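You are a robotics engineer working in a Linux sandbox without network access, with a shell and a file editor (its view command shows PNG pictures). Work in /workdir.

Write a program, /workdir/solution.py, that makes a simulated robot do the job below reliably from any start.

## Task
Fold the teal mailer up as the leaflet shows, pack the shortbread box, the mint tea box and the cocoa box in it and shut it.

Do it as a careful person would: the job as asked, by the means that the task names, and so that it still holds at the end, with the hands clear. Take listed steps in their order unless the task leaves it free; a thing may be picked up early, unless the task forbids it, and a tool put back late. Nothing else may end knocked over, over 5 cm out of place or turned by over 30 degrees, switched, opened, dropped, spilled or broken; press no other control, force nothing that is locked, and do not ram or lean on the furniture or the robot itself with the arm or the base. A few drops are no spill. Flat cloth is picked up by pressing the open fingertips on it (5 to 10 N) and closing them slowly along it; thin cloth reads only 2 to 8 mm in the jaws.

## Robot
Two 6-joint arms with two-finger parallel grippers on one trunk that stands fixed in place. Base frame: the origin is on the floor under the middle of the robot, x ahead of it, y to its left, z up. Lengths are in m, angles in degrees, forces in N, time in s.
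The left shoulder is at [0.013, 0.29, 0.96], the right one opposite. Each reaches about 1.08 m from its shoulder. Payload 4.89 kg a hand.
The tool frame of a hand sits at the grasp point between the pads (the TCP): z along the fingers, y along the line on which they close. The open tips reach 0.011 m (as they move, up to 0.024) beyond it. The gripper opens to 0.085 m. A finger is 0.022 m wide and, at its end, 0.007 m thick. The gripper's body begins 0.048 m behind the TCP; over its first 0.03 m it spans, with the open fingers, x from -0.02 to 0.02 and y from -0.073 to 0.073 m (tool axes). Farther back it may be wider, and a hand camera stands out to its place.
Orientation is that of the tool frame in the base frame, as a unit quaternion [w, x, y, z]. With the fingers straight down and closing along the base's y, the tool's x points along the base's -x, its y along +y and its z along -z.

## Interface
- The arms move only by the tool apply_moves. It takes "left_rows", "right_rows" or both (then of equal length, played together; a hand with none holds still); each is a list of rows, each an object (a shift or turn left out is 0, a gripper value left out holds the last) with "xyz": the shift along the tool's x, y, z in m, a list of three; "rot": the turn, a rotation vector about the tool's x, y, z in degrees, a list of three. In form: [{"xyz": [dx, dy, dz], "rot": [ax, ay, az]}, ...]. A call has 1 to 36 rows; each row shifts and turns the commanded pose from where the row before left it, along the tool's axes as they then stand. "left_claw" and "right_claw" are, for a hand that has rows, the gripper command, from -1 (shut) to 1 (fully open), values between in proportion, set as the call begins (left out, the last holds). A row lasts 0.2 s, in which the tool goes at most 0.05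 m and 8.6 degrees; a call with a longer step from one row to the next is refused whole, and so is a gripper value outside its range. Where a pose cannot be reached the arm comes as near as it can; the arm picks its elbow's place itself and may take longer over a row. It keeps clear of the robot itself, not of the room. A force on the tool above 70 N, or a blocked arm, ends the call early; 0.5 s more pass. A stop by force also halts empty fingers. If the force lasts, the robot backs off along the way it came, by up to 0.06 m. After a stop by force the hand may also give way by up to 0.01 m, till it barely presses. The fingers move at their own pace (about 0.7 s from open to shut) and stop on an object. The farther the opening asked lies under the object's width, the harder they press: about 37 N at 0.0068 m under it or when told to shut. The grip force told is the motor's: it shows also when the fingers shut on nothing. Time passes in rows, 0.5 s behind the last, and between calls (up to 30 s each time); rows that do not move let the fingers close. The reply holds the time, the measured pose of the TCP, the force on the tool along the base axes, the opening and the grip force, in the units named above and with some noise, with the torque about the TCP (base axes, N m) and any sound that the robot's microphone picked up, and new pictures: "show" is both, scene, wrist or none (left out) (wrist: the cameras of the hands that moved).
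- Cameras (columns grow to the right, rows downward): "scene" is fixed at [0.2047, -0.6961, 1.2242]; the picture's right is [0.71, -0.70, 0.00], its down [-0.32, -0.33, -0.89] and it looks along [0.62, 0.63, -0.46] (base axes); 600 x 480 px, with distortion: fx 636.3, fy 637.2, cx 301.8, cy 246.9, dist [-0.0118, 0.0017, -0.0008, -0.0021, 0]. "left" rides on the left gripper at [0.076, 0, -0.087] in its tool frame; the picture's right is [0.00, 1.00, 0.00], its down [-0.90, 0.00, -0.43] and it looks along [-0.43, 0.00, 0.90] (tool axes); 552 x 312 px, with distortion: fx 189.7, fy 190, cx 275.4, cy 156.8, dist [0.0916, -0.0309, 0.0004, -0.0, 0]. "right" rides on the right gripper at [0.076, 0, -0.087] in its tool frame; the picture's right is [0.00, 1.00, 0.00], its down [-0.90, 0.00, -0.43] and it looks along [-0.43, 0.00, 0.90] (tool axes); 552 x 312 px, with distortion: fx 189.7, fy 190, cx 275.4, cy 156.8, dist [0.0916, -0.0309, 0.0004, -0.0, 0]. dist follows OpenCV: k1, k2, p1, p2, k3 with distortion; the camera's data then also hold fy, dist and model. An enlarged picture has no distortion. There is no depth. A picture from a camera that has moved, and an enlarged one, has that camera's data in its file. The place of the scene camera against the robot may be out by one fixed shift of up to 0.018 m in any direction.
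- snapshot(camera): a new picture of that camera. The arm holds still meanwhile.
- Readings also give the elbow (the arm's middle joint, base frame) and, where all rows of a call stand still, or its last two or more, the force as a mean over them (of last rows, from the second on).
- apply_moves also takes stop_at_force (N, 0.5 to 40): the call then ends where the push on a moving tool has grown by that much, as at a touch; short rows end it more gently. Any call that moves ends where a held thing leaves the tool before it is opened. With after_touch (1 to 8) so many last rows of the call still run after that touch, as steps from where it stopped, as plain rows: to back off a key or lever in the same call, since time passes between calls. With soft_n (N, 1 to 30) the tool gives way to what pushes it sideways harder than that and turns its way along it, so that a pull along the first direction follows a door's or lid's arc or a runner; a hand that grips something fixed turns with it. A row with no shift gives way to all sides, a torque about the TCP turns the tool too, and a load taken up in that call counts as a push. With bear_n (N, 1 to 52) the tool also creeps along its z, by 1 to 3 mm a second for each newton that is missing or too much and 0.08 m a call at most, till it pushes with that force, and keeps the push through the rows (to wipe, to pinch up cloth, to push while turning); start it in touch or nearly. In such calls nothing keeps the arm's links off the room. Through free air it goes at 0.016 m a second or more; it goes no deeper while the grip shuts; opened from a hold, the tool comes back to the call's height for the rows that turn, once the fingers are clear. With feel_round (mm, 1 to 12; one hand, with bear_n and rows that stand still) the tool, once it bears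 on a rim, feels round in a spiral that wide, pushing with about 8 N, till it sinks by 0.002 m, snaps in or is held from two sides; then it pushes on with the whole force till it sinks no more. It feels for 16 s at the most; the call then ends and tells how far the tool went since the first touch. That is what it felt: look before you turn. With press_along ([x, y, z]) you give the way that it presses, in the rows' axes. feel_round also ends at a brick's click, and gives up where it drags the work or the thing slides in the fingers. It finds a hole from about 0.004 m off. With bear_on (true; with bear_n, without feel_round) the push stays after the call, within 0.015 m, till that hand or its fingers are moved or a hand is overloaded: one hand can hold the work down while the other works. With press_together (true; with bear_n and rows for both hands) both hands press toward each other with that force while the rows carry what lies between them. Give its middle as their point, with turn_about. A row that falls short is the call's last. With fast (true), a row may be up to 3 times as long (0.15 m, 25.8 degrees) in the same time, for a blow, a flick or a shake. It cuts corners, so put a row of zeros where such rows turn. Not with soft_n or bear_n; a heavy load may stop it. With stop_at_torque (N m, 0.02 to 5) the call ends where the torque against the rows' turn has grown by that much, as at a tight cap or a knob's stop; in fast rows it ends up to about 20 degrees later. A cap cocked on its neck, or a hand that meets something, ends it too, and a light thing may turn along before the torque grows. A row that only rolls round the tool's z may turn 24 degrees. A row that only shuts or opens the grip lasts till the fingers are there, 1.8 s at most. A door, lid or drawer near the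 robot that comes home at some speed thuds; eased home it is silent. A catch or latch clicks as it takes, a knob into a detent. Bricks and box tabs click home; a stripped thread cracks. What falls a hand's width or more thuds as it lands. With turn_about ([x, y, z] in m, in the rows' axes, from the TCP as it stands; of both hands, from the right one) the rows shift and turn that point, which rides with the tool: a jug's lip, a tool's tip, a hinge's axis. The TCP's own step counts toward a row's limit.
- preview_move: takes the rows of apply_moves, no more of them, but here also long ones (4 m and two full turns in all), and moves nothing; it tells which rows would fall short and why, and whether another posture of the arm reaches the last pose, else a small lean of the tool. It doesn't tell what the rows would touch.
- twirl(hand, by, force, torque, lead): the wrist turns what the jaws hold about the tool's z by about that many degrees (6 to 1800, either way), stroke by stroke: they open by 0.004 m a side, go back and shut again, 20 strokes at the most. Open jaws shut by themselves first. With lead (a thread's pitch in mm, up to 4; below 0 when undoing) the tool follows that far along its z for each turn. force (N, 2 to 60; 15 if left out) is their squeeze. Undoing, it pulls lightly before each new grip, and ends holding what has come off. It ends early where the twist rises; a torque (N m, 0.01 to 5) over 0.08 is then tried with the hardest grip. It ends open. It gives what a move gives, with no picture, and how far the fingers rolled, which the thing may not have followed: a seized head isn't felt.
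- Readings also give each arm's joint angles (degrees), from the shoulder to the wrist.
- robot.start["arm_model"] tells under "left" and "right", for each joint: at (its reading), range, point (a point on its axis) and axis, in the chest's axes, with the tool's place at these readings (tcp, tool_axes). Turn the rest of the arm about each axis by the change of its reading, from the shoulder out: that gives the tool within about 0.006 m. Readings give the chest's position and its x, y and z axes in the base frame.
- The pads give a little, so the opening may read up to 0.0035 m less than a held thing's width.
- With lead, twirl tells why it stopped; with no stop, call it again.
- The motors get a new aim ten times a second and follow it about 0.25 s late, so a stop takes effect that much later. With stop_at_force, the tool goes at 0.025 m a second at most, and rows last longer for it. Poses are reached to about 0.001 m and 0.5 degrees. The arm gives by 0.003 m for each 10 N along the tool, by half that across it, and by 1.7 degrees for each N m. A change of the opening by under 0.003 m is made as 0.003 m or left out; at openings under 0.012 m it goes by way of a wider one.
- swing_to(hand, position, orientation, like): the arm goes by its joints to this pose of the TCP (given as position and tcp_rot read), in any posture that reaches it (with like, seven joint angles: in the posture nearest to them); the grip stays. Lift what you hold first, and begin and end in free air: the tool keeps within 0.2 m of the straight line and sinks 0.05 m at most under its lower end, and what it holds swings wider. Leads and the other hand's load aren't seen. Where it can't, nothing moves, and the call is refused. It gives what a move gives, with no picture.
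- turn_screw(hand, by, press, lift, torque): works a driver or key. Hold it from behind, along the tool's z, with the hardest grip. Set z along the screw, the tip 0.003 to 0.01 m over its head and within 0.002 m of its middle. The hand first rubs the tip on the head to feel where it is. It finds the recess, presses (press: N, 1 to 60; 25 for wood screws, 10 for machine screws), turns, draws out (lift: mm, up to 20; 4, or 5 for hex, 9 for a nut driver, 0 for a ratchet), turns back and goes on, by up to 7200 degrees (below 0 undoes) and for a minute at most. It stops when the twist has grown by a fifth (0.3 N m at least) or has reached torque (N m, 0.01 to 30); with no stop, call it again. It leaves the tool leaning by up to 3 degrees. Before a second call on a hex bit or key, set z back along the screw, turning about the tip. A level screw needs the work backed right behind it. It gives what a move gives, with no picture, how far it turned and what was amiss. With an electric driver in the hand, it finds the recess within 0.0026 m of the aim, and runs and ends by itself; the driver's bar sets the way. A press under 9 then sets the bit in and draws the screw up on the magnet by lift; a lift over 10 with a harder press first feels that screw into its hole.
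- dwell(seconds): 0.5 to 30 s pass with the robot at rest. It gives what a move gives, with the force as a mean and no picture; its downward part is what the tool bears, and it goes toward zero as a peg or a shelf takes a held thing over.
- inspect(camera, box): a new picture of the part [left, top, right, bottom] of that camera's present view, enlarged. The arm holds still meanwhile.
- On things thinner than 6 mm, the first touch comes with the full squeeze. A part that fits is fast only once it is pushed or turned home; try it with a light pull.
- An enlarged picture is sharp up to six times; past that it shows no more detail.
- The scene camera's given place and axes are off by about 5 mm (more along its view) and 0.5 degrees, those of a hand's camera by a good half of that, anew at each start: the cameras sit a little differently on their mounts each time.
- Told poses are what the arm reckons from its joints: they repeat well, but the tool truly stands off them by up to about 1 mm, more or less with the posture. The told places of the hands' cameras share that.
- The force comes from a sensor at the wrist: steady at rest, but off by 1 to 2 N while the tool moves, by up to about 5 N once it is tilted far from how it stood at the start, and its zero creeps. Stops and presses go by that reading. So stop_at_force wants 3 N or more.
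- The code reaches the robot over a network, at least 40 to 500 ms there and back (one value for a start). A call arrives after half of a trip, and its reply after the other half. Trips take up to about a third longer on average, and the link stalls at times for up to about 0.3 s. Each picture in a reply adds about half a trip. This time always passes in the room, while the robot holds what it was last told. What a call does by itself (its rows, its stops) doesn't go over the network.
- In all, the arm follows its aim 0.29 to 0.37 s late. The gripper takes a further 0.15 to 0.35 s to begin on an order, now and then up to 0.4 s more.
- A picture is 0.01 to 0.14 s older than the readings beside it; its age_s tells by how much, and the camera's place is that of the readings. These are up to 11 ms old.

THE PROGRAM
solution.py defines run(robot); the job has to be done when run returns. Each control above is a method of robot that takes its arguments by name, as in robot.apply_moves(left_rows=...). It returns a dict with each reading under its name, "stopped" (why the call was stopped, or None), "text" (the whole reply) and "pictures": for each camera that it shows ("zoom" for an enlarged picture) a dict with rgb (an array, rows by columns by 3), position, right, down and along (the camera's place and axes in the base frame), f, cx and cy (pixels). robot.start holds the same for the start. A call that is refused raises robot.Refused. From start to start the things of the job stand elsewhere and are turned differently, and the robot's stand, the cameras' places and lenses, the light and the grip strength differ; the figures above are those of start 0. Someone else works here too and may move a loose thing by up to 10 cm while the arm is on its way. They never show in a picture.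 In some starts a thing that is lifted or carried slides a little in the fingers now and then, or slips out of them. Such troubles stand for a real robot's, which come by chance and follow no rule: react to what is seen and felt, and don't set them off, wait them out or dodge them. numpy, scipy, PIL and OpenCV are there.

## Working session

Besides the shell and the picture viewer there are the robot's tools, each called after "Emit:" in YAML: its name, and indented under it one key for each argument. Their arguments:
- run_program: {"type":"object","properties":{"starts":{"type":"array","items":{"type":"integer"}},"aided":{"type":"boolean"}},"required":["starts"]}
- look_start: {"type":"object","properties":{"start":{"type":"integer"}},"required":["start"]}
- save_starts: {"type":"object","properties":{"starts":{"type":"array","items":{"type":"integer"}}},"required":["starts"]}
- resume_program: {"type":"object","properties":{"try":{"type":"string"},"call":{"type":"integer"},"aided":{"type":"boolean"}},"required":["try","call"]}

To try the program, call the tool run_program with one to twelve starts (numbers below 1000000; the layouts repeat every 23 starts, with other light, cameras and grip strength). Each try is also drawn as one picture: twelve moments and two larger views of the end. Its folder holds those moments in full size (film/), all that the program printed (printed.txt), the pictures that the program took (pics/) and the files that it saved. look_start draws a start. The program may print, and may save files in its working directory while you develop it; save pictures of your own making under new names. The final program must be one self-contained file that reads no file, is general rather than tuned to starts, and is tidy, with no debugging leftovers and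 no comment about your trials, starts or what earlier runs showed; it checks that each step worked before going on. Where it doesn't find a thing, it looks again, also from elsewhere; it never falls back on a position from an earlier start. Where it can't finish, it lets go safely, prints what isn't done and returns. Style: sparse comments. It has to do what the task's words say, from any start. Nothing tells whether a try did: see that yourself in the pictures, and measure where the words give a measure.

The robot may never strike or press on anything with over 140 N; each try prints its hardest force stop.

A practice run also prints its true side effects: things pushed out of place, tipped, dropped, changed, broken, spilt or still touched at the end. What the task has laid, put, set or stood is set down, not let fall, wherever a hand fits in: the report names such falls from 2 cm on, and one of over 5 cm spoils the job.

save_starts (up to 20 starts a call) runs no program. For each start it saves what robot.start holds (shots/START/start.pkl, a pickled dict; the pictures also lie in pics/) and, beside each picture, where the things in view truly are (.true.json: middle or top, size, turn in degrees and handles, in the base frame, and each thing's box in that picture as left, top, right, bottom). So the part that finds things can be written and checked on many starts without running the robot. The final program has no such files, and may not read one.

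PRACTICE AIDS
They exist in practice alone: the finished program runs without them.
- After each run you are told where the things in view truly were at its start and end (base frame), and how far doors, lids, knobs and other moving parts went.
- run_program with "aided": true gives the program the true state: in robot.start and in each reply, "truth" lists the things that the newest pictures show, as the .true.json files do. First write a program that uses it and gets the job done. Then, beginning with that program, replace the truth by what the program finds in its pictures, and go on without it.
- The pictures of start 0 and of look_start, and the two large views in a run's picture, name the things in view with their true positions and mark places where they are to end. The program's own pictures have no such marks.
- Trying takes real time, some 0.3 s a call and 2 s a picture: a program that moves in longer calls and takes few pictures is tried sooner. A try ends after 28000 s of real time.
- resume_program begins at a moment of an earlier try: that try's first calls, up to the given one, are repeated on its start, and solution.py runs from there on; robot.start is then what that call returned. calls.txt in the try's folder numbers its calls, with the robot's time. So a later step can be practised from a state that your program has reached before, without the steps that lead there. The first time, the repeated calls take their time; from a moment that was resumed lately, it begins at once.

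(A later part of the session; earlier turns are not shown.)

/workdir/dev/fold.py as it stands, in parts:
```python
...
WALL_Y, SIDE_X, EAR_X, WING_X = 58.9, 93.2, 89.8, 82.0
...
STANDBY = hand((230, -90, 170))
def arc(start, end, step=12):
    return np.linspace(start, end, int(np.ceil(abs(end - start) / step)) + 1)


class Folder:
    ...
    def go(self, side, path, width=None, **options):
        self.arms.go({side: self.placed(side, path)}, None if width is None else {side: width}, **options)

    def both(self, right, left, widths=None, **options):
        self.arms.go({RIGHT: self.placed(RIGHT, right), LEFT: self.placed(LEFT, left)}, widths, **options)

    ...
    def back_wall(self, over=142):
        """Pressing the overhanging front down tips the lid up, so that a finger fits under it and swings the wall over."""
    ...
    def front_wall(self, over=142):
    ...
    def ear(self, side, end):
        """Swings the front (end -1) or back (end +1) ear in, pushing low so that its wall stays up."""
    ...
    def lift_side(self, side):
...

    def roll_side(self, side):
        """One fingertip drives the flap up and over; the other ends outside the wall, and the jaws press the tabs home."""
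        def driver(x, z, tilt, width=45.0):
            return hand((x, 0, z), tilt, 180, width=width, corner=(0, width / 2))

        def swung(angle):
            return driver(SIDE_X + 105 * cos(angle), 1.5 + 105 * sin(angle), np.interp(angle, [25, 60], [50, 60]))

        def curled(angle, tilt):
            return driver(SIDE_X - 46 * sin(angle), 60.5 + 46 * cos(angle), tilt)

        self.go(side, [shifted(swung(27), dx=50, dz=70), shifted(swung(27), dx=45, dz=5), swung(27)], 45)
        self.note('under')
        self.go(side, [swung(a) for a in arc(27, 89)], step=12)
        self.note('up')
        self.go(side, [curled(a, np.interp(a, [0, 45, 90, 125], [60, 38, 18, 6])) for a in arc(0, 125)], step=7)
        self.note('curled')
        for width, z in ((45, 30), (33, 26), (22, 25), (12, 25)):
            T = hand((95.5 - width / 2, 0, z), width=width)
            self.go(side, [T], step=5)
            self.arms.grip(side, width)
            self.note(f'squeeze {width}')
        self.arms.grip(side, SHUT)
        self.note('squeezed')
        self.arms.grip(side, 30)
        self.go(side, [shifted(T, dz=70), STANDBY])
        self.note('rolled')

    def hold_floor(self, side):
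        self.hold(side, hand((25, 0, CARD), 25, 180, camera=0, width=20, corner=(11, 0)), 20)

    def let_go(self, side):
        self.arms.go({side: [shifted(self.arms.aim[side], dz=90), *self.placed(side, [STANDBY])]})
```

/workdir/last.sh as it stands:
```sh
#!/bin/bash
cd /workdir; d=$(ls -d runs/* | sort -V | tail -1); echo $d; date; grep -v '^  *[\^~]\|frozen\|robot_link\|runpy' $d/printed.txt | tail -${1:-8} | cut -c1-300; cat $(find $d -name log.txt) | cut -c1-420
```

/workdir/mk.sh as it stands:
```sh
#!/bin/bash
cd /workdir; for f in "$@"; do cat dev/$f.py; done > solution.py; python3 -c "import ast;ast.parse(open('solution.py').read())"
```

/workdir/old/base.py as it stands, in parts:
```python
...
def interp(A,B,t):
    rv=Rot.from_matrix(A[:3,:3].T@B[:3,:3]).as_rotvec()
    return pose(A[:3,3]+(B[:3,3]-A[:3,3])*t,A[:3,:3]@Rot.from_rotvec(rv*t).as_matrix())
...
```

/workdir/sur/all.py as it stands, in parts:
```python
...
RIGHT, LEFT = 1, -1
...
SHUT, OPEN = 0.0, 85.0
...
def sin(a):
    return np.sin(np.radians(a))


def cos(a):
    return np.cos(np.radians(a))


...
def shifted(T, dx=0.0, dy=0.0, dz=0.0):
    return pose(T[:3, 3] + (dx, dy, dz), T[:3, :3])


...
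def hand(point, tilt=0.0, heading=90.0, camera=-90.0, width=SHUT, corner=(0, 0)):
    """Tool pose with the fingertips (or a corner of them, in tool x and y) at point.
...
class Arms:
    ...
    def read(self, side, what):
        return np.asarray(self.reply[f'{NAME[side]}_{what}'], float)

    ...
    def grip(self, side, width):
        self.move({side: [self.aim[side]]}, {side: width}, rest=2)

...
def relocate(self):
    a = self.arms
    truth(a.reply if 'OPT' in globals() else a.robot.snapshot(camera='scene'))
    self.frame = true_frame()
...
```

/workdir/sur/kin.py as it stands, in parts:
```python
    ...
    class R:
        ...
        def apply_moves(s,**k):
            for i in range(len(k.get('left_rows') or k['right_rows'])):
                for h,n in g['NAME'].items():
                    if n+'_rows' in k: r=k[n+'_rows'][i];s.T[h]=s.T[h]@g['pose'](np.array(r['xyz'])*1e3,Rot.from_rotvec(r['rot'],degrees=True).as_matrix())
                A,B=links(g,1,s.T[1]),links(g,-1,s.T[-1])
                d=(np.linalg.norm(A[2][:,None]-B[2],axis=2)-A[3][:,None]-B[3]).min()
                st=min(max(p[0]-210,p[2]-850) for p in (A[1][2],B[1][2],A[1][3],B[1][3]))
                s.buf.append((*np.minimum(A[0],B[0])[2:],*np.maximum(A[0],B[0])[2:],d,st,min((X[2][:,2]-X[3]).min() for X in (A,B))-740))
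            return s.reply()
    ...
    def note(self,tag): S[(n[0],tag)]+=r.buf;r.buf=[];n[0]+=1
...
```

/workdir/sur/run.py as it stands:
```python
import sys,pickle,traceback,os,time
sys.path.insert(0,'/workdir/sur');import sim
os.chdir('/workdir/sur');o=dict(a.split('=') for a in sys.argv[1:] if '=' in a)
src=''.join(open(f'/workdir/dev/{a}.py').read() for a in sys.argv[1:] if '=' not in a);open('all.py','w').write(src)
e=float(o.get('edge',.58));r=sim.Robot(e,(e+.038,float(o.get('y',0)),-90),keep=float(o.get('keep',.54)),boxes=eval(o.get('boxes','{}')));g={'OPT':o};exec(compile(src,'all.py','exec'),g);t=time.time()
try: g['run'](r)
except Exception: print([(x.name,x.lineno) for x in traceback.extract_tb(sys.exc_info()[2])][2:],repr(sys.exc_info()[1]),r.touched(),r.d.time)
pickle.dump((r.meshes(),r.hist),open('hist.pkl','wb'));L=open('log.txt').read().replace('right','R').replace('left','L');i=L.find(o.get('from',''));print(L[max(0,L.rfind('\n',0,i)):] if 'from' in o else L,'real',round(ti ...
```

```bash
cd /workdir; ls v old runs pics | head -80; python3 sur/run.py core fold dbg t1 | cut -c1-330; python3 sur/kin.py core fold dbg t1 all=1
```

```text
old:
base.py
e1.py
e2.py
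e3.py
e4.py
e5.py
e6.py
e7.py
e8.py

pics:

runs:
002_start4
003_start19
004_start19
005_start19
006_start19
007_start12
008_start12
009_start12
010_start12
011_start12
012_start12
013_start19
014_start19
015_start19
016_start19
017_start19
018_start19
019_start19

v:
m.png
   6.1 seesaw      off [-0. -3.] 0.0 tilt 20.5 | | L [-0. -0.  1.] 85 R [0. 0. 0.] 0 [L:pad1~front wall 1] [L:pad-1~front wall 1] peak 3
  13.4 held        off [-0. -1.] 0.3 tilt 0.0 | bw=21 l=2 rlw=33 | L [-0.  7. 35.] 85 R [ 2. -0. -3.] 0 [L:pad1~front wall 1] [L:pad-1~front wall 1] [R:palm~R lid wing 3] [R:link-1~R lid wing 4] [R:fol-1~R lid wing 4] peak 36
  17.3 back up     off [-0. -1.] 0.3 tilt 0.0 | bw=98 l=3 rlw=14 | L [-0.  5. 35.] 85 R [1. 1. 1.] 0 [R:link-1~R lid wing 2] [R:fol-1~R lid wing 5] [R:pad-1~lid 3] peak 36
  28.6 back over   off [-0. -3.] 0.1 tilt 0.0 | bw=133 lbe=-15 l=2 rbe=-15 rlw=13 | L [-0. -1. 35.] 85 R [-0. 14. 14.] 0 [R:pad-1~lid 4] [R:pad-1~back wall 23] peak 43
  36.0 back        off [-0. -3.] 0.1 tilt 0.0 | bw=76 lbe=-7 l=2 rbe=-7 rlw=12 | L [0. 0. 0.] 85 R [0. 0. 0.] 0 [R:pad-1~back wall 20] [R:cam~tuck flap 0] peak 35
  56.7 front over  off [0. 1.] 0.3 tilt 0.0 | bw=75 fw=133 lbe=-5 lfe=-12 rbe=-5 rfe=-12 rlw=11 | L [ 0.  3. 30.] 45 R [  0. -11.  11.] 0 [R:pad1~front wall 8] [R:pad-1~front wall 8] peak 30
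  61.4 front       off [0. 1.] 0.3 tilt 0.0 | bw=75 fw=78 lbe=-5 lfe=-7 rbe=-5 rfe=-7 rlw=11 | L [-0.  2. 30.] 45 R [0. 0. 0.] 0 [R:pad1~front wall 8] [R:pad-1~front wall 8] peak 30
  77.9 ear over    off [-0.  0.] -0.0 tilt 0.0 | bw=74 fw=74 lbe=-4 lfe=-6 rbe=-4 rfe=147 rlw=10 | L [ 2. -0. 30.] 20 R [1. 1. 1.] 0 [R:pad1~R front ear 4] peak 31
  81.0 ear         off [-0.  0.] -0.0 tilt 0.0 | bw=74 fw=74 lbe=-3 lfe=-5 rbe=-3 rfe=84 rlw=10 | L [ 2. -0. 30.] 20 R [0. 0. 0.] 0 [R:pad1~R front ear 2] peak 30
  87.9 ear over    off [-0.  0.] -0.0 tilt 0.0 | bw=72 fw=73 lbe=-3 lfe=-5 rbe=146 rfe=84 rlw=9 | L [ 1. -0. 30.] 20 R [ 1. -1.  1.] 0 [R:pad1~R back ear 4] peak 30
  91.0 ear         off [-0.  0.] -0.0 tilt 0.0 | bw=72 fw=73 lbe=-3 lfe=-5 rbe=84 rfe=84 rlw=9 | L [ 1. -0. 30.] 20 R [0. 0. 0.] 0 [R:pad1~R back ear 3] peak 30
 110.6 ear over    off [ 0. -0.] -0.0 tilt 0.0 | bw=71 fw=74 lbe=-2 lfe=147 rbe=83 rfe=83 rlw=9 | L [-1.  1.  1.] 0 R [-2.  0. 30.] 20 [L:pad-1~L front ear 4] peak 31
 113.7 ear         off [ 0. -0.] -0.0 tilt 0.0 | bw=71 fw=74 lbe=-2 lfe=84 rbe=83 rfe=83 rlw=9 | L [0. 0. 0.] 0 R [-2. -0. 30.] 20 [L:pad-1~L front ear 2] peak 30
 120.6 ear over    off [ 0. -0.] -0.0 tilt 0.0 | bw=72 fw=73 lbe=146 lfe=84 rbe=83 rfe=83 rlw=8 | L [-1. -1.  1.] 0 R [-1. -0. 30.] 20 [L:pad-1~L back ear 3] peak 30
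 123.7 ear         off [ 0. -0.] -0.0 tilt 0.0 | bw=72 fw=73 lbe=84 lfe=84 rbe=83 rfe=83 rlw=8 | L [0. 0. 0.] 0 R [-1.  0. 30.] 20 [L:pad-1~L back ear 3] peak 30
 141.6 side over   off [0. 0.] -0.4 tilt 0.0 | bw=71 fw=73 lbe=83 lfe=84 low=67 rbe=82 rfe=83 rlw=8 | L [-2. -1. -2.] 0 R [-3.  2. 30.] 20 [L:pad-1~L outer wall 6] [L:back-1~L outer wall 8] peak 32
 144.5 side        off [0. 0.] -0.4 tilt 0.0 | bw=71 fw=73 lbe=83 lfe=83 low=33 rbe=82 rfe=83 rlw=8 | L [0. 0. 0.] 0 R [-2.  1. 30.] 20 [L:back-1~L outer wall 4] [L:pad-1~L outer wall 2] peak 30
 147.4 under       off [1. 0.] -0.4 tilt 0.0 | bw=71 fw=73 lbe=83 lfe=83 low=35 rbe=82 rfe=83 rlw=8 | L [-0.  0. -0.] 45 R [-2.  1. 30.] 20 [L:back-1~L inner wall 0] peak 30
 150.5 up          off [1. 0.] -0.4 tilt 0.0 | bw=71 fw=73 lbe=89 lfe=89 liw=2 low=89 lwt=3 rbe=82 rfe=83 rlw=8 | L [-1. -0.  1.] 45 R [-1.  1. 30.] 20 [L:back-1~L inner wall 1] [L:pad-1~L inner wall 1] peak 30
 155.4 curled      off [1. 0.] -0.4 tilt 0.0 | bw=72 fw=73 lbe=89 lfe=89 liw=95 low=88 lwt=38 rbe=82 rfe=82 rlw=8 | L [ 2. -0.  7.] 45 R [-1.  0. 30.] 20 [L:pad-1~L inner wall 9] [L:pad1~L outer wall 3] peak 30
 157.4 squeeze 45  off [1. 0.] -0.4 tilt 0.0 | bw=73 fw=73 lbe=89 lfe=89 liw=96 low=88 lwt=38 rbe=82 rfe=82 rlw=8 | L [-0. -0.  5.] 45 R [-0.  0. 30.] 20 [L:pad-1~L inner wall 7] [L:pad1~L outer wall 3] peak 30
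 159.4 squeeze 33  off [1. 0.] -0.4 tilt 0.0 | bw=74 fw=74 lbe=89 lfe=89 liw=110 low=89 lwt=35 rbe=82 rfe=82 rlw=8 | L [ 6. -0.  3.] 34 R [-1.  0. 30.] 20 [L:pad1~L outer wall 13] [L:pad-1~L inner wall 14] peak 30
 161.4 squeeze 22  off [-1.  0.] -0.4 tilt 0.0 | bw=76 fw=76 lbe=89 lfe=89 liw=116 low=89 lwt=40 rbe=82 rfe=82 rlw=8 | L [ 5. -0.  3.] 25 R [-3.  0. 30.] 20 [L:pad1~L outer wall 19] [L:pad-1~L inner wall 23] peak 59
 163.4 squeeze 12  off [-2.  0.] -0.4 tilt 0.0 | bw=78 fw=78 lbe=89 lfe=89 liw=120 low=89 lwt=50 rbe=82 rfe=82 rlw=8 | L [1. 0. 0.] 16 R [-5.  0. 30.] 20 [L:pad1~L outer wall 15] [L:pad-1~L inner wall 34] peak 35
 164.5 squeezed    off [1. 1.] -0.0 tilt 0.0 | bw=83 fw=83 lbe=90 lfe=89 liw=91 low=89 lwt=89 rbe=81 rfe=82 rlw=8 | L [-1. -1.  4.] 9 R [ 1.  0. 30.] 20 [L:pad1~L outer wall 55] [L:pad-1~L inner wall 72] [L:pad-1~L wall top 29] peak 58
 167.5 rolled      off [1. 1.] -0.0 tilt 0.0 | bw=84 fw=84 lbe=89 lfe=89 liw=90 low=89 lwt=90 rbe=81 rfe=82 rlw=8 | L [0. 0. 0.] 30 R [ 0.  0. 30.] 20 [L:pad1~L outer wall 42] [L:pad-1~L inner wall 29] peak 30
 183.5 side over   off [-0.  1.] 0.3 tilt 0.0 | bw=84 fw=84 lbe=90 lfe=90 liw=90 low=90 lwt=90 rbe=86 rfe=86 rlw=7 row=67 | L [ 3.  2. 30.] 20 R [ 2. -1. -2.] 0 [R:pad1~R outer wall 8] [R:back1~R outer wall 8] peak 32
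 186.4 side        off [-0.  1.] 0.3 tilt 0.0 | bw=84 fw=84 lbe=90 lfe=90 liw=90 low=90 lwt=90 rbe=84 rfe=84 rlw=7 row=34 | L [ 2.  1. 30.] 20 R [0. 0. 0.] 0 [R:back1~R outer wall 4] [R:pad1~R outer wall 2] peak 30
 189.3 under       off [-0.  1.] 0.3 tilt 0.0 | bw=84 fw=84 lbe=90 lfe=90 liw=90 low=90 lwt=90 rbe=84 rfe=84 rlw=7 row=35 | L [ 1.  1. 30.] 20 R [ 0. -0. -0.] 45 [R:back1~R inner wall 0] peak 30
 192.4 up          off [-1.  0.] 0.3 tilt 0.0 | bw=84 fw=84 lbe=90 lfe=90 liw=90 low=90 lwt=90 rbe=89 rfe=89 riw=2 rlw=7 row=89 rwt=3 | L [ 1.  1. 30.] 20 R [ 1. -0.  1.] 45 [R:back1~R inner wall 1] [R:pad1~R inner wall 1] peak 30
 197.3 curled      off [-1.  0.] 0.3 tilt 0.0 | bw=84 fw=84 lbe=90 lfe=90 liw=90 low=90 lwt=90 rbe=89 rfe=89 riw=40 rlw=7 row=90 rwt=92 | L [ 0.  0. 30.] 20 R [-1.  0.  3.] 45 [R:pad1~R inner wall 5] [R:pad-1~R wall top 26] [R:pad-1~R outer wall 66] peak 69
 199.3 squeeze 45  off [-1.  0.] 0.3 tilt 0.0 | bw=84 fw=84 lbe=90 lfe=90 liw=90 low=90 lwt=90 rbe=89 rfe=89 riw=40 rlw=7 row=88 rwt=93 | L [ 0.  0. 30.] 20 R [ 0. -0.  2.] 45 [R:pad1~R inner wall 4] [R:pad-1~R outer wall 2] peak 30
 201.3 squeeze 33  off [-1.  0.] 0.3 tilt 0.0 | bw=84 fw=84 lbe=90 lfe=90 liw=90 low=90 lwt=90 rbe=89 rfe=89 riw=55 rlw=7 row=89 rwt=92 | L [ 0.  0. 30.] 20 R [-1.  0.  1.] 33 [R:pad-1~R outer wall 3] [R:pad1~R inner wall 4] peak 30
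 203.3 squeeze 22  off [-1.  0.] 0.3 tilt 0.0 | bw=84 fw=84 lbe=90 lfe=90 liw=90 low=90 lwt=90 rbe=89 rfe=89 riw=70 rlw=7 row=89 rwt=92 | L [ 1.  0. 30.] 20 R [-2.  0.  1.] 22 [R:pad-1~R outer wall 1] [R:pad1~R inner wall 5] peak 30
 205.3 squeeze 12  off [-1.  0.] 0.3 tilt 0.0 | bw=84 fw=84 lbe=90 lfe=90 liw=90 low=90 lwt=90 rbe=90 rfe=90 riw=90 rlw=7 row=90 rwt=90 | L [ 1.  0. 30.] 20 R [0. 0. 0.] 12 [R:pad1~R inner wall 4] peak 30
 206.4 squeezed    off [-1.  0.] 0.3 tilt 0.0 | bw=84 fw=84 lbe=90 lfe=90 liw=90 low=90 lwt=90 rbe=90 rfe=90 riw=90 rlw=7 row=90 rwt=90 | L [ 1.  0. 30.] 20 R [-0.  0.  0.] 9 [R:pad1~R inner wall 37] [R:pad-1~R outer wall 37] peak 30
 209.4 rolled      off [-1.  0.] 0.3 tilt 0.0 | bw=84 fw=84 lbe=90 lfe=90 liw=90 low=90 lwt=90 rbe=90 rfe=90 riw=90 rlw=7 row=90 rwt=90 | L [ 0.  0. 30.] 20 R [0. 0. 0.] 30 [R:pad-1~R outer wall 37] [R:pad1~R inner wall 37] peak 30
 212.7 end         off [-1.  0.] 0.3 tilt 0.0 | bw=84 fw=84 lbe=90 lfe=90 liw=90 low=90 lwt=90 rbe=90 rfe=90 riw=90 rlw=7 row=90 rwt=90 | L [0. 0. 0.] 20 R [0. 0. 0.] 30  peak 25
 real 18
(0, 'seesaw') q3-6 ['64..123', '88..187', '30..113', '-0..55'] arms 276 stand 72 table 30 
(1, 'held') q3-6 ['65..115', '98..217', '27..127', '21..69'] arms 244 stand 72 table -29 
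(2, 'back up') q3-6 ['19..107', '49..217', '27..127', '21..69'] arms 228 stand 82 table -29 
(3, 'back over') q3-6 ['49..107', '72..217', '53..127', '21..44'] arms 159 stand 82 table -29 
(4, 'back') q3-6 ['29..123', '55..217', '38..128', '2..44'] arms 107 stand 70 table -29 
(5, 'front over') q3-6 ['75..142', '119..216', '90..112', '2..34'] arms -5 stand 19 table 44 BAD
(6, 'front') q3-6 ['77..139', '121..203', '90..110', '2..28'] arms -5 stand 79 table 95 BAD
(7, 'ear over') q3-6 ['74..136', '117..154', '41..90', '-71..28'] arms 144 stand 177 table 66 
(8, 'ear') q3-6 ['90..125', '119..154', '41..67', '-71..-15'] arms 164 stand 244 table 66 
(9, 'ear over') q3-6 ['89..123', '114..179', '40..67', '-71..20'] arms 164 stand 243 table 66 
(10, 'ear') q3-6 ['90..123', '126..179', '40..67', '-71..20'] arms 164 stand 243 table 66 
(11, 'ear over') q3-6 ['89..136', '120..168', '40..90', '-78..13'] arms 164 stand 172 table 66 
(12, 'ear') q3-6 ['97..124', '129..158', '40..66', '-78..-2'] arms 164 stand 241 table 66 
(13, 'ear over') q3-6 ['88..118', '123..187', '40..66', '-78..32'] arms 164 stand 249 table 66 
(14, 'ear') q3-6 ['97..119', '136..187', '40..66', '-78..32'] arms 164 stand 249 table 66 
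(15, 'side over') q3-6 ['95..138', '120..214', '47..110', '-78..28'] arms 124 stand 19 table 44 
(16, 'side') q3-6 ['97..147', '144..209', '65..110', '-78..27'] arms 124 stand 52 table 78 
(17, 'under') q3-6 ['97..147', '122..197', '40..94', '-78..17'] arms 237 stand 142 table 79 
(18, 'up') q3-6 ['97..122', '136..154', '30..66', '-78..-2'] arms 219 stand 258 table 79 
(19, 'curled') q3-6 ['87..121', '131..154', '30..84', '-78..23'] arms 86 stand 258 table 93 
(20, 'squeeze 45') q3-6 ['84..113', '127..154', '65..90', '-78..25'] arms 67 stand 261 table 93 
(21, 'squeeze 33') q3-6 ['84..113', '127..154', '65..90', '-78..25'] arms 70 stand 261 table 93 
(22, 'squeeze 22') q3-6 ['85..113', '128..154', '65..90', '-78..24'] arms 75 stand 261 table 93 
(23, 'squeeze 12') q3-6 ['85..113', '128..154', '65..90', '-78..24'] arms 80 stand 261 table 93 
(24, 'squeezed') q3-6 ['86..113', '128..154', '65..90', '-78..24'] arms 82 stand 261 table 93 
(25, 'rolled') q3-6 ['83..119', '120..154', '65..90', '-78..24'] arms 82 stand 261 table 93 
(26, 'side over') q3-6 ['89..148', '120..228', '65..104', '-78..18'] arms 142 stand 15 table 44 
(27, 'side') q3-6 ['90..156', '144..221', '66..103', '-71..17'] arms 142 stand 48 table 78 
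(28, 'under') q3-6 ['90..154', '112..201', '42..85', '-71..4'] arms 248 stand 142 table 79 
(29, 'up') q3-6 ['90..122', '122..154', '31..67', '-71..-17'] arms 219 stand 264 table 79 
(30, 'curled') q3-6 ['90..122', '129..154', '31..84', '-71..15'] arms 86 stand 258 table 93 
(31, 'squeeze 45') q3-6 ['90..109', '131..154', '66..90', '-71..18'] arms 67 stand 262 table 93 
(32, 'squeeze 33') q3-6 ['90..108', '131..154', '66..90', '-71..18'] arms 70 stand 263 table 93 
(33, 'squeeze 22') q3-6 ['90..109', '132..154', '66..90', '-71..17'] arms 75 stand 262 table 93 
(34, 'squeeze 12') q3-6 ['90..109', '132..154', '66..90', '-71..17'] arms 80 stand 262 table 93 
(35, 'squeezed') q3-6 ['90..109', '132..154', '66..90', '-71..17'] arms 82 stand 262 table 93 
(36, 'rolled') q3-6 ['90..123', '121..154', '66..90', '-71..17'] arms 82 stand 262 table 93 
(37, 'end') q3-6 ['89..123', '120..149', '66..90', '-71..13'] arms 225 stand 236 table 138 
```

```bash
cd /workdir; sed -i 's/min((X\[2\]\[:,2\]-X\[3\]).min() for X in (A,B))-740/min(np.where(X[2][:,0]+X[3]>e,X[2][:,2]-X[3],9999).min() for X in (A,B))-740/' sur/kin.py; python3 sur/kin.py core fold dbg t1 all=1 | head -8
cat > dev/t1.py <<'E'
def run(robot):
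    a = Arms(robot); f = Folder(a, None); f.relocate()
    f.both([STANDBY], [STANDBY])
    f.back_wall(); f.relocate(); f.front_wall(); f.let_go(LEFT)
    for side in (RIGHT, LEFT):
        f.relocate(); f.hold_floor(-side); f.ear(side, -1); f.ear(side, 1); f.go(side, [STANDBY]); f.let_go(-side)
    for side in (LEFT, RIGHT):
        f.relocate(); f.hold_floor(-side); f.lift_side(side); f.roll_side(side); f.let_go(-side)
    f.note('end')
E
./mk.sh core fold dbg t1
```

```text
(0, 'seesaw') q3-6 ['64..123', '88..187', '30..113', '-0..55'] arms 276 stand 72 table 30 
(1, 'held') q3-6 ['65..115', '98..217', '27..127', '21..69'] arms 244 stand 72 table 30 
(2, 'back up') q3-6 ['19..107', '49..217', '27..127', '21..69'] arms 228 stand 82 table 30 
(3, 'back over') q3-6 ['49..107', '72..217', '53..127', '21..44'] arms 159 stand 82 table 94 
(4, 'back') q3-6 ['29..123', '55..217', '38..128', '2..44'] arms 107 stand 70 table 94 
(5, 'front over') q3-6 ['75..142', '119..216', '90..112', '2..34'] arms -5 stand 19 table 99 BAD
(6, 'front') q3-6 ['77..139', '121..203', '90..110', '2..28'] arms -5 stand 79 table 99 BAD
(7, 'ear over') q3-6 ['74..136', '117..154', '41..90', '-71..28'] arms 144 stand 177 table 66 
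```

Emit:
resume_program:
  try: "016_start19"
  call: 26
  aided: true

```text
start 19: the program ran to its end; ended at 353 s after 135 calls; force stops 1, the hardest at 70 N; side effects: none; picture: runs/020_start19/film.png
truly, at the start (base frame, m): teal mailer middle [0.722, -0.105, 0.741], turned -92.0 degrees; shortbread box middle [0.722, -0.377, 0.755], turned -18.0 degrees; teal mailer inside top [0.726, -0.106, 0.743], turned -92.0 degrees; mint tea box middle [0.832, 0.192, 0.758], turned 29.0 degrees; cocoa box middle [0.965, -0.348, 0.757], turned -90.0 degrees; teal mailer right inner wall middle [0.714, -0.293, 0.741], turned to 0.0 degrees (shut 90.0, open 0.0); teal mailer right wall top middle [0.716, -0.261, 0.741], turned to 0.0 degrees (shut 90.0, open 0.0); teal mailer right front ear middle [0.63, -0.218, 0.741], turned to -0.0 degrees (shut 90.0, open 0.0); teal mailer right outer wall middle [0.717, -0.228, 0.741], turned to -0.0 degrees (shut 90.0, open 0.0); teal mailer left front ear middle [0.64, 0.014, 0.741], turned to -0.0 degrees (shut 90.0, open 0.0); teal mailer left inner wall middle [0.73, 0.083, 0.741], turned to 0.0 degrees (shut 90.0, open 0.0); teal mailer left wall top middle [0.729, 0.05, 0.741], turned to 0.0 degrees (shut 90.0, open 0.0); teal mailer right back ear middle [0.804, -0.225, 0.741], turned to 0.0 degrees (shut 90.0, open 0.0); teal mailer left outer wall middle [0.727, 0.018, 0.741], turned to -0.0 degrees (shut 90.0, open 0.0); teal mailer front wall middle [0.634, -0.102, 0.741], turned to 0.0 degrees (shut 90.0, open 0.0); teal mailer right lid wing middle [0.894, -0.216, 0.741], turned to 0.0 degrees (shut 90.0, open 0.0)
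truly, at the end (base frame, m): teal mailer middle [0.604, -0.054, 0.741], turned -91.0 degrees; shortbread box middle [0.722, -0.377, 0.755], turned -18.0 degrees; teal mailer inside top [0.608, -0.054, 0.743], turned -91.0 degrees; mint tea box middle [0.832, 0.192, 0.758], turned 29.0 degrees; cocoa box middle [0.965, -0.348, 0.757], turned -90.0 degrees; teal mailer left inner wall middle [0.606, 0.057, 0.811], turned to 68.9 degrees (shut 90.0, open 0.0); teal mailer left wall top middle [0.607, 0.079, 0.79], turned to 23.7 degrees (shut 90.0, open 0.0); teal mailer right wall top middle [0.601, -0.185, 0.791], turned to 29.9 degrees (shut 90.0, open 0.0); teal mailer right inner wall middle [0.601, -0.16, 0.807], turned to 71.8 degrees (shut 90.0, open 0.0); teal mailer left front ear middle [0.567, 0.04, 0.774], turned to 83.9 degrees (shut 90.0, open 0.0); teal mailer left outer wall middle [0.606, 0.059, 0.764], turned to 49.7 degrees (shut 90.0, open 0.0); teal mailer right front ear middle [0.563, -0.146, 0.774], turned to 82.7 degrees (shut 90.0, open 0.0); teal mailer right outer wall middle [0.601, -0.166, 0.764], turned to 50.7 degrees (shut 90.0, open 0.0); teal mailer left lid wing middle [0.692, 0.048, 0.856], turned to 0.0 degrees (shut 90.0, open 0.0); teal mailer right lid wing middle [0.681, -0.158, 0.857], turned to 17.1 degrees (shut 90.0, open 0.0); teal mailer left back ear middle [0.646, 0.038, 0.775], turned to 83.3 degrees (shut 90.0, open 0.0)
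truly, parts that move: teal mailer right inner wall turns from 90 (shut) to 0 (open) degrees: 0 at the start, 0 to 121.4 on the way, 71.8 at the end; teal mailer right wall top turns from 90 (shut) to 0 (open) degrees: 0 at the start, 0 to 58.2 on the way, 29.9 at the end; teal mailer right front ear turns from 90 (shut) to 0 (open) degrees: -0 at the start, -1.2 to 145.6 on the way, 82.7 at the end; teal mailer right outer wall turns from 90 (shut) to 0 (open) degrees: -0 at the start, -0 to 91.3 on the way, 50.7 at the end; teal mailer left front ear turns from 90 (shut) to 0 (open) degrees: -0 at the start, -1.2 to 147.1 on the way, 83.9 at the end; teal mailer left inner wall turns from 90 (shut) to 0 (open) degrees: 0 at the start, 0 to 115.8 on the way, 68.9 at the end; teal mailer left wall top turns from 90 (shut) to 0 (open) degrees: 0 at the start, 0 to 43 on the way, 23.7 at the end; teal mailer right back ear turns from 90 (shut) to 0 (open) degrees: 0 at the start, -0.3 to 145 on the way, 82.5 at the end
```

```bash
cd /workdir; ./last.sh
```

```text
runs/020_start19
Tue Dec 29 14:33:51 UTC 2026
  52.2 seesaw      off [ 0. -5.] -1.0 tilt 20 | | L [1. 1. 2.] 85 R [-4. -0. 19.] 0 
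  60.6 held        off [ 0. -4.] 0.0 tilt 0 | bw=18 l=4 rlw=32 | L [-1.  4. 33.] 86 R [ 1. -0. -5.] 0 
  65.7 back up     off [ 0. -4.] 0.0 tilt 0 | bw=94 l=6 rlw=17 | L [-1.  5. 33.] 86 R [-2.  4. -2.] 0 
  79.0 back over   off [ 0. -4.] 0.0 tilt 0 | bw=134 rlw=17 | L [-1.  4. 35.] 86 R [-2.  5.  1.] 0 
  88.0 back        off [ -1. -10.] 0.0 tilt 0 | bw=75 rlw=17 | L [1. 1. 0.] 85 R [-0.  1. -1.] 0 
 113.8 front over  off [1. 2.] 0.0 tilt 0 | bw=75 fw=135 rlw?17 | L [-3. -5. 30.] 47 R [ 2. -4.  3.] 0 
 120.5 front       off [1. 2.] 0.0 tilt 0 | bw=75 fw=80 rlw?17 | L [-3. -5. 31.] 47 R [-1.  1.  0.] 0 
 143.2 ear over    off [-0.  1.] 0.0 tilt 0 | bw=75 fw=75 rfe=145 rlw?17 | L [-2. -3. 30.] 21 R [-0.  1. -1.] 0 
 147.5 ear         off [-0.  1.] 0.0 tilt 0 | bw=75 fw=75 rfe=83 rlw?17 | L [-3. -2. 29.] 21 R [-0. -1. -2.] 0 
 157.3 ear over    off [-0.  1.] 0.0 tilt 0 | bw=73 fw=75 rbe=145 rfe=83 rlw=17 | L [-2. -3. 30.] 21 R [ 2. -2. -0.] 0 
 161.6 ear         off [-0.  1.] 0.0 tilt 0 | bw=73 fw=75 rbe=82 rfe=83 rlw=17 | L [-3. -3. 30.] 21 R [-1. -1. -0.] 0 
 189.4 ear over    off [ 0. -0.] 0.0 tilt 0 | bw=73 fw=76 lfe=147 rbe=82 rfe=83 rlw?17 | L [-2.  1. -0.] 0 R [ 1. -7. 31.] 21 
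 193.8 ear         off [ 0. -0.] 0.0 tilt 0 | bw=73 fw=75 lfe=84 rbe=82 rfe=83 rlw?17 | L [-0.  0. -1.] 0 R [ 1. -6. 31.] 21 
 205.2 ear over    off [ 0. -0.] 0.0 tilt 0 | bw=74 fw=75 lbe=145 lfe=84 rbe=82 rfe=83 rlw?17 | L [-2.  1.  0.] 0 R [ 2. -5. 29.] 21 
 209.5 ear         off [ 0. -0.] 0.0 tilt 0 | bw=73 fw=75 lbe=83 lfe=84 rbe=82 rfe=83 rlw?17 | L [-0. -0. -0.] 0 R [ 3. -5. 29.] 21 
 232.8 side over   off [-0.  1.] -1.0 tilt 0 | bw=73 fw=75 lbe=83 lfe=84 low=64 rbe=82 rfe=83 rlw?17 | L [-1. -2. -1.] 0 R [-0. -3. 29.] 20 
 236.9 side        off [-0.  1.] -1.0 tilt 0 | bw=73 fw=75 lbe=83 lfe=84 low=30 rbe=82 rfe=83 rlw=17 | L [1. 2. 1.] 0 R [ 0. -5. 31.] 21 
 241.1 under       off [1. 2.] -1.0 tilt 0 | bw=73 fw=75 lbe=83 lfe=84 liw=31 low=6 lwt=25 rbe=82 rfe=83 rlw?17 | L [-6. -1.  2.] 45 R [ 2. -4. 30.] 21 
 245.4 up          off [1. 2.] -1.0 tilt 0 | bw=73 fw=75 lbe=84 lfe=85 liw=19 low=76 lwt=15 rbe=82 rfe=83 rlw?17 | L [-2. -0. -1.] 45 R [ 1. -4. 30.] 21 
 251.5 curled      off [1. 2.] -1.0 tilt 0 | bw=73 fw=74 lbe=95 lfe=95 liw=98 low=92 lwt=30 rbe=82 rfe=83 rlw?17 | L [2. 2. 9.] 46 R [ 2. -3. 30.] 21 
 255.2 squeeze 45  off [1. 2.] -1.0 tilt 0 | bw=73 fw=74 lbe=92 lfe=92 liw=100 low=90 lwt=30 rbe=82 rfe=83 rlw?17 | L [-0.  2.  4.] 46 R [ 2. -4. 30.] 21 
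 259.0 squeeze 33  off [1. 2.] -1.0 tilt 0 | bw=74 fw=75 lbe=89 lfe=89 liw=109 low=89 lwt=29 rbe=82 rfe=83 rlw?17 | L [-2.  2.  1.] 40 R [ 1. -2.  5.] 20 stops so far: 1, the hardest at 70 N stopped in row 1 (right hand): the force on the tool passed its limit at 70 N (the readings are from after the stop); the commanded pose is now the measured one 
 264.4 squeeze 22  off [-5.  3.] 0.0 tilt 0 | bw=76 fw=76 lbe=89 lfe=89 liw=112 low=89 lwt=32 rbe=82 rfe=83 rlw?17 | L [ 0. -1. 10.] 34 R [-0. -1.  3.] 20 stops so far: 1, the hardest at 70 N 
 268.8 squeeze 12  off [-7.  3.] 0.0 tilt 0 | bw=78 fw=78 lbe=89 lfe=89 liw=114 low=89 lwt=38 rbe=82 rfe=83 rlw?17 | L [ 1. -0. 10.] 27 R [-1. -1.  3.] 20 stops so far: 1, the hardest at 70 N 
 271.8 squeezed    off [-6.  4.] 0.0 tilt 0 | bw=79 fw=79 lbe=90 lfe=89 liw=116 low=90 lwt=43 rbe=82 rfe=83 rlw?17 | L [-6. -1. 11.] 22 R [ 0. -1.  3.] 20 stops so far: 1, the hardest at 70 N 
 278.7 rolled      off [-7.  4.] 0.0 tilt 0 | bw=77 fw=80 lbe=83 lfe=84 liw?116 low=50 lwt?43 rbe=82 rfe=83 rlw=17 | L [-0.  2.  0.] 30 R [ 1. -1.  4.] 20 stops so far: 1, the hardest at 70 N 
 298.4 side over   off [-0.  1.] 1.0 tilt 0 | bw=77 fw=80 lbe=83 lfe=84 liw=69 low=50 lwt=24 rbe?82 rfe=83 rlw?17 row=63 | L [-1. -3. 29.] 20 R [ 3. -4. -4.] 0 stops so far: 1, the hardest at 70 N 
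 302.6 side        off [-0.  1.] 1.0 tilt 0 | bw=77 fw=80 lbe=83 lfe=84 liw=69 low=50 lwt=24 rbe=82 rfe=83 rlw?17 row=30 | L [-1. -3. 29.] 20 R [ 2. -2. -0.] 0 stops so far: 1, the hardest at 70 N 
 306.7 under       off [-1.  2.] 1.0 tilt 0 | bw=76 fw=80 lbe=83 lfe=84 liw=69 low=50 lwt=24 rbe?82 rfe?83 riw=28 rlw?17 row=9 rwt=22 | L [-4. -2. 29.] 20 R [4. 0. 3.] 46 stops so far: 1, the hardest at 70 N 
 311.9 up          off [-1.  2.] 1.0 tilt 0 | bw=76 fw=79 lbe=83 lfe=84 liw?69 low=50 lwt?24 rbe=85 rfe=86 riw=20 rlw=17 row=76 rwt=14 | L [-4. -2. 29.] 20 R [ 0. -1. -1.] 45 stops so far: 1, the hardest at 70 N 
 318.3 curled      off [-1.  2.] 1.0 tilt 0 | bw=76 fw=78 lbe=83 lfe=84 liw=69 low=50 lwt?24 rbe=94 rfe=93 riw=90 rlw?17 row=91 rwt=42 | L [-4. -2. 29.] 20 R [-1. -1.  4.] 46 stops so far: 1, the hardest at 70 N 
 322.1 squeeze 45  off [-1.  2.] 1.0 tilt 0 | bw=76 fw=78 lbe=83 lfe=84 liw=69 low=50 lwt?24 rbe=89 rfe=89 riw=94 rlw?17 row=88 rwt=42 | L [-4. -2. 29.] 20 R [-1.  0.  2.] 46 stops so far: 1, the hardest at 70 N 
 327.3 squeeze 33  off [-1.  2.] 1.0 tilt 0 | bw=77 fw=78 lbe=83 lfe=84 liw=69 low=50 lwt?24 rbe=89 rfe=89 riw=107 rlw?17 row=89 rwt=39 | L [-2. -2. 29.] 20 R [-2.  2.  0.] 34 stops so far: 1, the hardest at 70 N stopped in row 3 (right hand): the held thing left the tool; the commanded pose is now the measured one 
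 332.0 squeeze 22  off [-0.  2.] 1.0 tilt 0 | bw=79 fw=79 lbe=83 lfe=84 liw=69 low=50 lwt?24 rbe=89 rfe=89 riw=113 rlw?17 row=89 rwt=43 | L [-1. -1. 29.] 20 R [-6. -1.  2.] 25 stops so far: 1, the hardest at 70 N 
 338.8 squeeze 12  off [2. 2.] 1.0 tilt 0 | bw=81 fw=81 lbe=83 lfe=84 liw=69 low=50 lwt?24 rbe=90 rfe=90 riw=121 rlw?17 row=90 rwt=52 | L [ 1. -1. 29.] 20 R [-5.  2. -0.] 13 stops so far: 1, the hardest at 70 N 
 341.6 squeezed    off [2. 2.] 1.0 tilt 0 | bw=82 fw=82 lbe=83 lfe=84 liw=69 low=50 lwt?24 rbe=90 rfe=90 riw=121 rlw?17 row=90 rwt=58 | L [ 1. -1. 28.] 20 R [ 1. -1.  0.] 9 stops so far: 1, the hardest at 70 N 
 347.4 rolled      off [2. 2.] 1.0 tilt 0 | bw=77 fw=80 lbe=83 lfe=84 liw=69 low=50 lwt=24 rbe=82 rfe=83 riw=72 rlw?17 row?90 rwt?58 | L [ 1. -1. 30.] 20 R [-1.  1.  0.] 30 stops so far: 1, the hardest at 70 N 
 351.9 end         off [1. 2.] 1.0 tilt 0 | bw?77 fw?80 lbe=83 lfe=84 liw=69 low=50 lwt=24 rbe?82 rfe=83 riw=72 rlw=17 row=51 rwt=30 | L [-0.  1. -0.] 20 R [-1.  0.  1.] 30 stops so far: 1, the hardest at 70 N 
```

View /workdir/runs/020_start19/film.png

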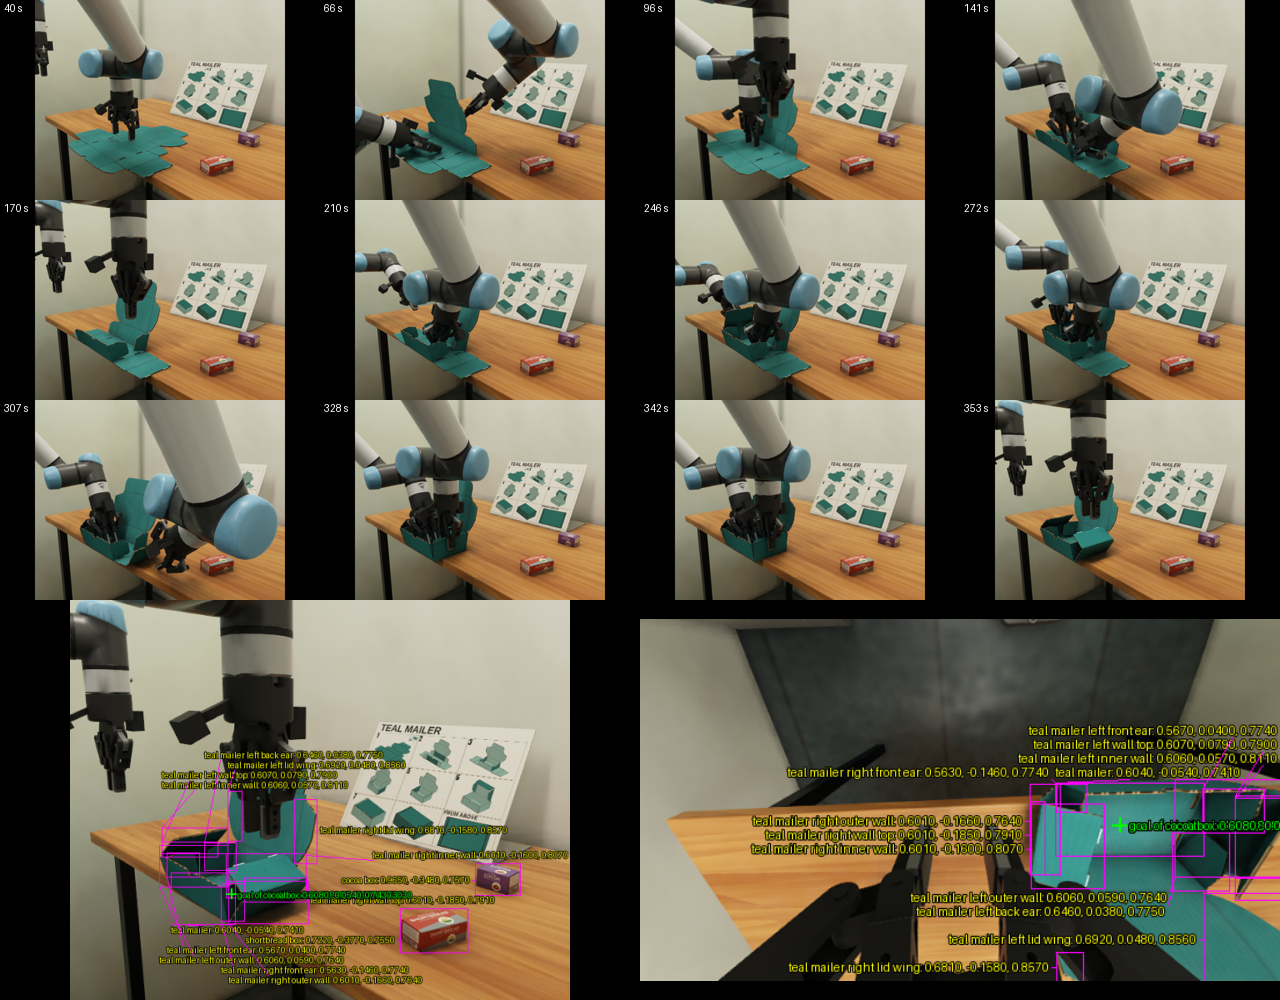

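```bash
cd /workdir; python3 - <<'E'
s=open('dev/fold.py').read()
a=s.index('    def roll_side'); b=s.index('    def hold_floor')
new='''    def roll_side(self, side):
        """One fingertip drives the flap up and over; the other ends outside the wall, and the jaws press the tabs home."""
        def driver(x, z, tilt, width=50.0):
            return hand((x, 0, z), tilt, 180, width=width, corner=(0, width / 2 + 7))

        def swung(angle, radius=100.0, width=50.0):
            return driver(SIDE_X + radius * cos(angle) + 2 * sin(angle), 1.5 + radius * sin(angle), np.interp(angle, [25, 60], [50, 60]), width)

        def topped(angle, radius=17.0):
            return driver(SIDE_X - radius * sin(angle) + 1.5 * cos(angle), 60.5 + radius * cos(angle) + 1.5 * sin(angle), np.interp(angle, [0, 90], [60, 25]))

        def curled(angle, radius=36.0):
            return hand((86.3 - radius * sin(angle) + 1.5 * cos(angle), 0, 60.5 + radius * cos(angle) + 1.5 * sin(angle)),
                        np.interp(angle, [90, 130], [10, 0]), 180, width=50, corner=(0, 25))

        start = swung(10, 105, SHUT)
        self.go(side, [shifted(start, dx=50, dz=80), shifted(start, dx=40, dz=4), start], SHUT)
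        self.note('under')
        self.go(side, [swung(a, 100, SHUT) for a in arc(10, 60)], step=12)
        self.go(side, [swung(60, 76)], 50, step=8)
        self.go(side, [swung(a, 76) for a in arc(60, 89)], step=10)
        self.note('up')
        self.go(side, [topped(a) for a in arc(0, 95)], step=3)
        self.note('topped')
        self.go(side, [curled(a) for a in arc(90, 135)], step=6)
        self.note('curled')
        for width, z in ((36, 33), (22, 28), (12, 22)):
            T = hand((95.5 - width / 2, 0, z), width=width)
            self.go(side, [T], width, step=3)
            self.note(f'squeeze {width}')
        self.arms.grip(side, SHUT)
        self.note('squeezed')
        self.arms.grip(side, 30)
        self.go(side, [shifted(T, dz=70), STANDBY])
        self.note('rolled')

'''
open('dev/fold.py','w').write(s[:a]+new+s[b:])
E
python3 sur/run.py core fold dbg t1 from="side over" | cut -c1-330
```

```text
[('hold_floor', 324), ('hold', 218), ('go', 211), ('go', 176)] Failed('force over 70 N') [left:pad-1~left inner wall 41] [left:pad1~left inner wall 24] peak 71 173.6200000001009

 141.6 side over   off [0. 0.] -0.4 tilt 0.0 | bw=71 fw=73 lbe=83 lfe=84 low=67 rbe=82 rfe=83 rlw=8 | L [-2. -1. -2.] 0 R [-3.  2. 30.] 20 [L:pad-1~L outer wall 6] [L:back-1~L outer wall 8] peak 32
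 144.5 side        off [0. 0.] -0.4 tilt 0.0 | bw=71 fw=73 lbe=83 lfe=83 low=33 rbe=82 rfe=83 rlw=8 | L [0. 0. 0.] 0 R [-2.  1. 30.] 20 [L:back-1~L outer wall 4] [L:pad-1~L outer wall 2] peak 30
 147.2 under       off [1. 0.] -0.4 tilt 0.0 | bw=71 fw=73 lbe=83 lfe=83 low=33 rbe=82 rfe=83 rlw=8 | L [0. 0. 0.] 0 R [-2.  1. 30.] 20  peak 30
 153.5 up          off [1. 0.] -0.4 tilt 0.0 | bw=71 fw=73 lbe=88 lfe=88 liw=2 low=87 lwt=3 rbe=82 rfe=82 rlw=8 | L [-2. -0.  1.] 50 R [-1.  1. 30.] 20 [L:back-1~L inner wall 2] [L:pad-1~L inner wall 2] peak 30
 156.2 topped      off [1. 0.] -0.4 tilt 0.0 | bw=57 fw=58 lbe=115 lfe=116 liw=2 low=104 lwt=11 rbe=82 rfe=82 rlw=8 | L [-4.  0.  5.] 50 R [-0.  0. 30.] 20 [L:pad-1~L inner wall 10] [L:pad-1~L wall top 14] peak 30
 159.1 curled      off [1. 0.] -0.4 tilt 0.0 | bw=12 fw=16 lbe=138 lfe=141 liw=5 low=132 lwt=46 rbe=82 rfe=82 rlw=8 | L [13.  0. 27.] 51 R [-0.  0. 30.] 20 [L:pad-1~L wall top 28] [L:pad-1~L inner wall 10] peak 35
 160.2 squeeze 36  off [1. 0.] -0.4 tilt 0.0 | lbe=84 lfe=84 liw=3 low=138 lwt=22 rbe=82 rfe=82 rlw=8 | L [-15.  -0.  10.] 35 R [ 0.  0. 30.] 20 [L:pad-1~L wall top 15] [L:pad-1~L outer wall 19] peak 33
 161.3 squeeze 22  off [1. 0.] -0.4 tilt 0.0 | fw=7 lbe=84 lfe=84 liw=2 low=133 lwt=20 rbe=82 rfe=82 rlw=8 | L [-3.  0.  8.] 22 R [ 0.  0. 30.] 20 [L:pad-1~L outer wall 14] peak 30
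 162.4 squeeze 12  off [1. 0.] -0.4 tilt 0.0 | bw=8 fw=11 lbe=84 lfe=78 liw=2 low=129 lwt=20 rbe=82 rfe=82 rlw=8 | L [-2.  0.  5.] 12 R [ 0.  0. 30.] 20 [L:back-1~L outer wall 5] peak 30
 163.5 squeezed    off [1. 0.] -0.4 tilt 0.0 | bw=9 fw=11 lbe=79 lfe=71 liw=2 low=122 lwt=20 rbe=82 rfe=82 rlw=8 | L [-1.  0.  2.] 0 R [ 0.  0. 30.] 20 [L:back-1~L outer wall 2] peak 30
 166.5 rolled      off [1. 0.] -0.3 tilt 0.0 | bw=9 fw=11 lbe=61 lfe=54 liw=2 low=104 lwt=20 rbe=82 rfe=82 rlw=8 | L [0. 0. 0.] 30 R [ 2.  0. 30.] 20 [L:back-1~L outer wall 9] [L:pad-1~L outer wall 16] peak 31
 real 14
```

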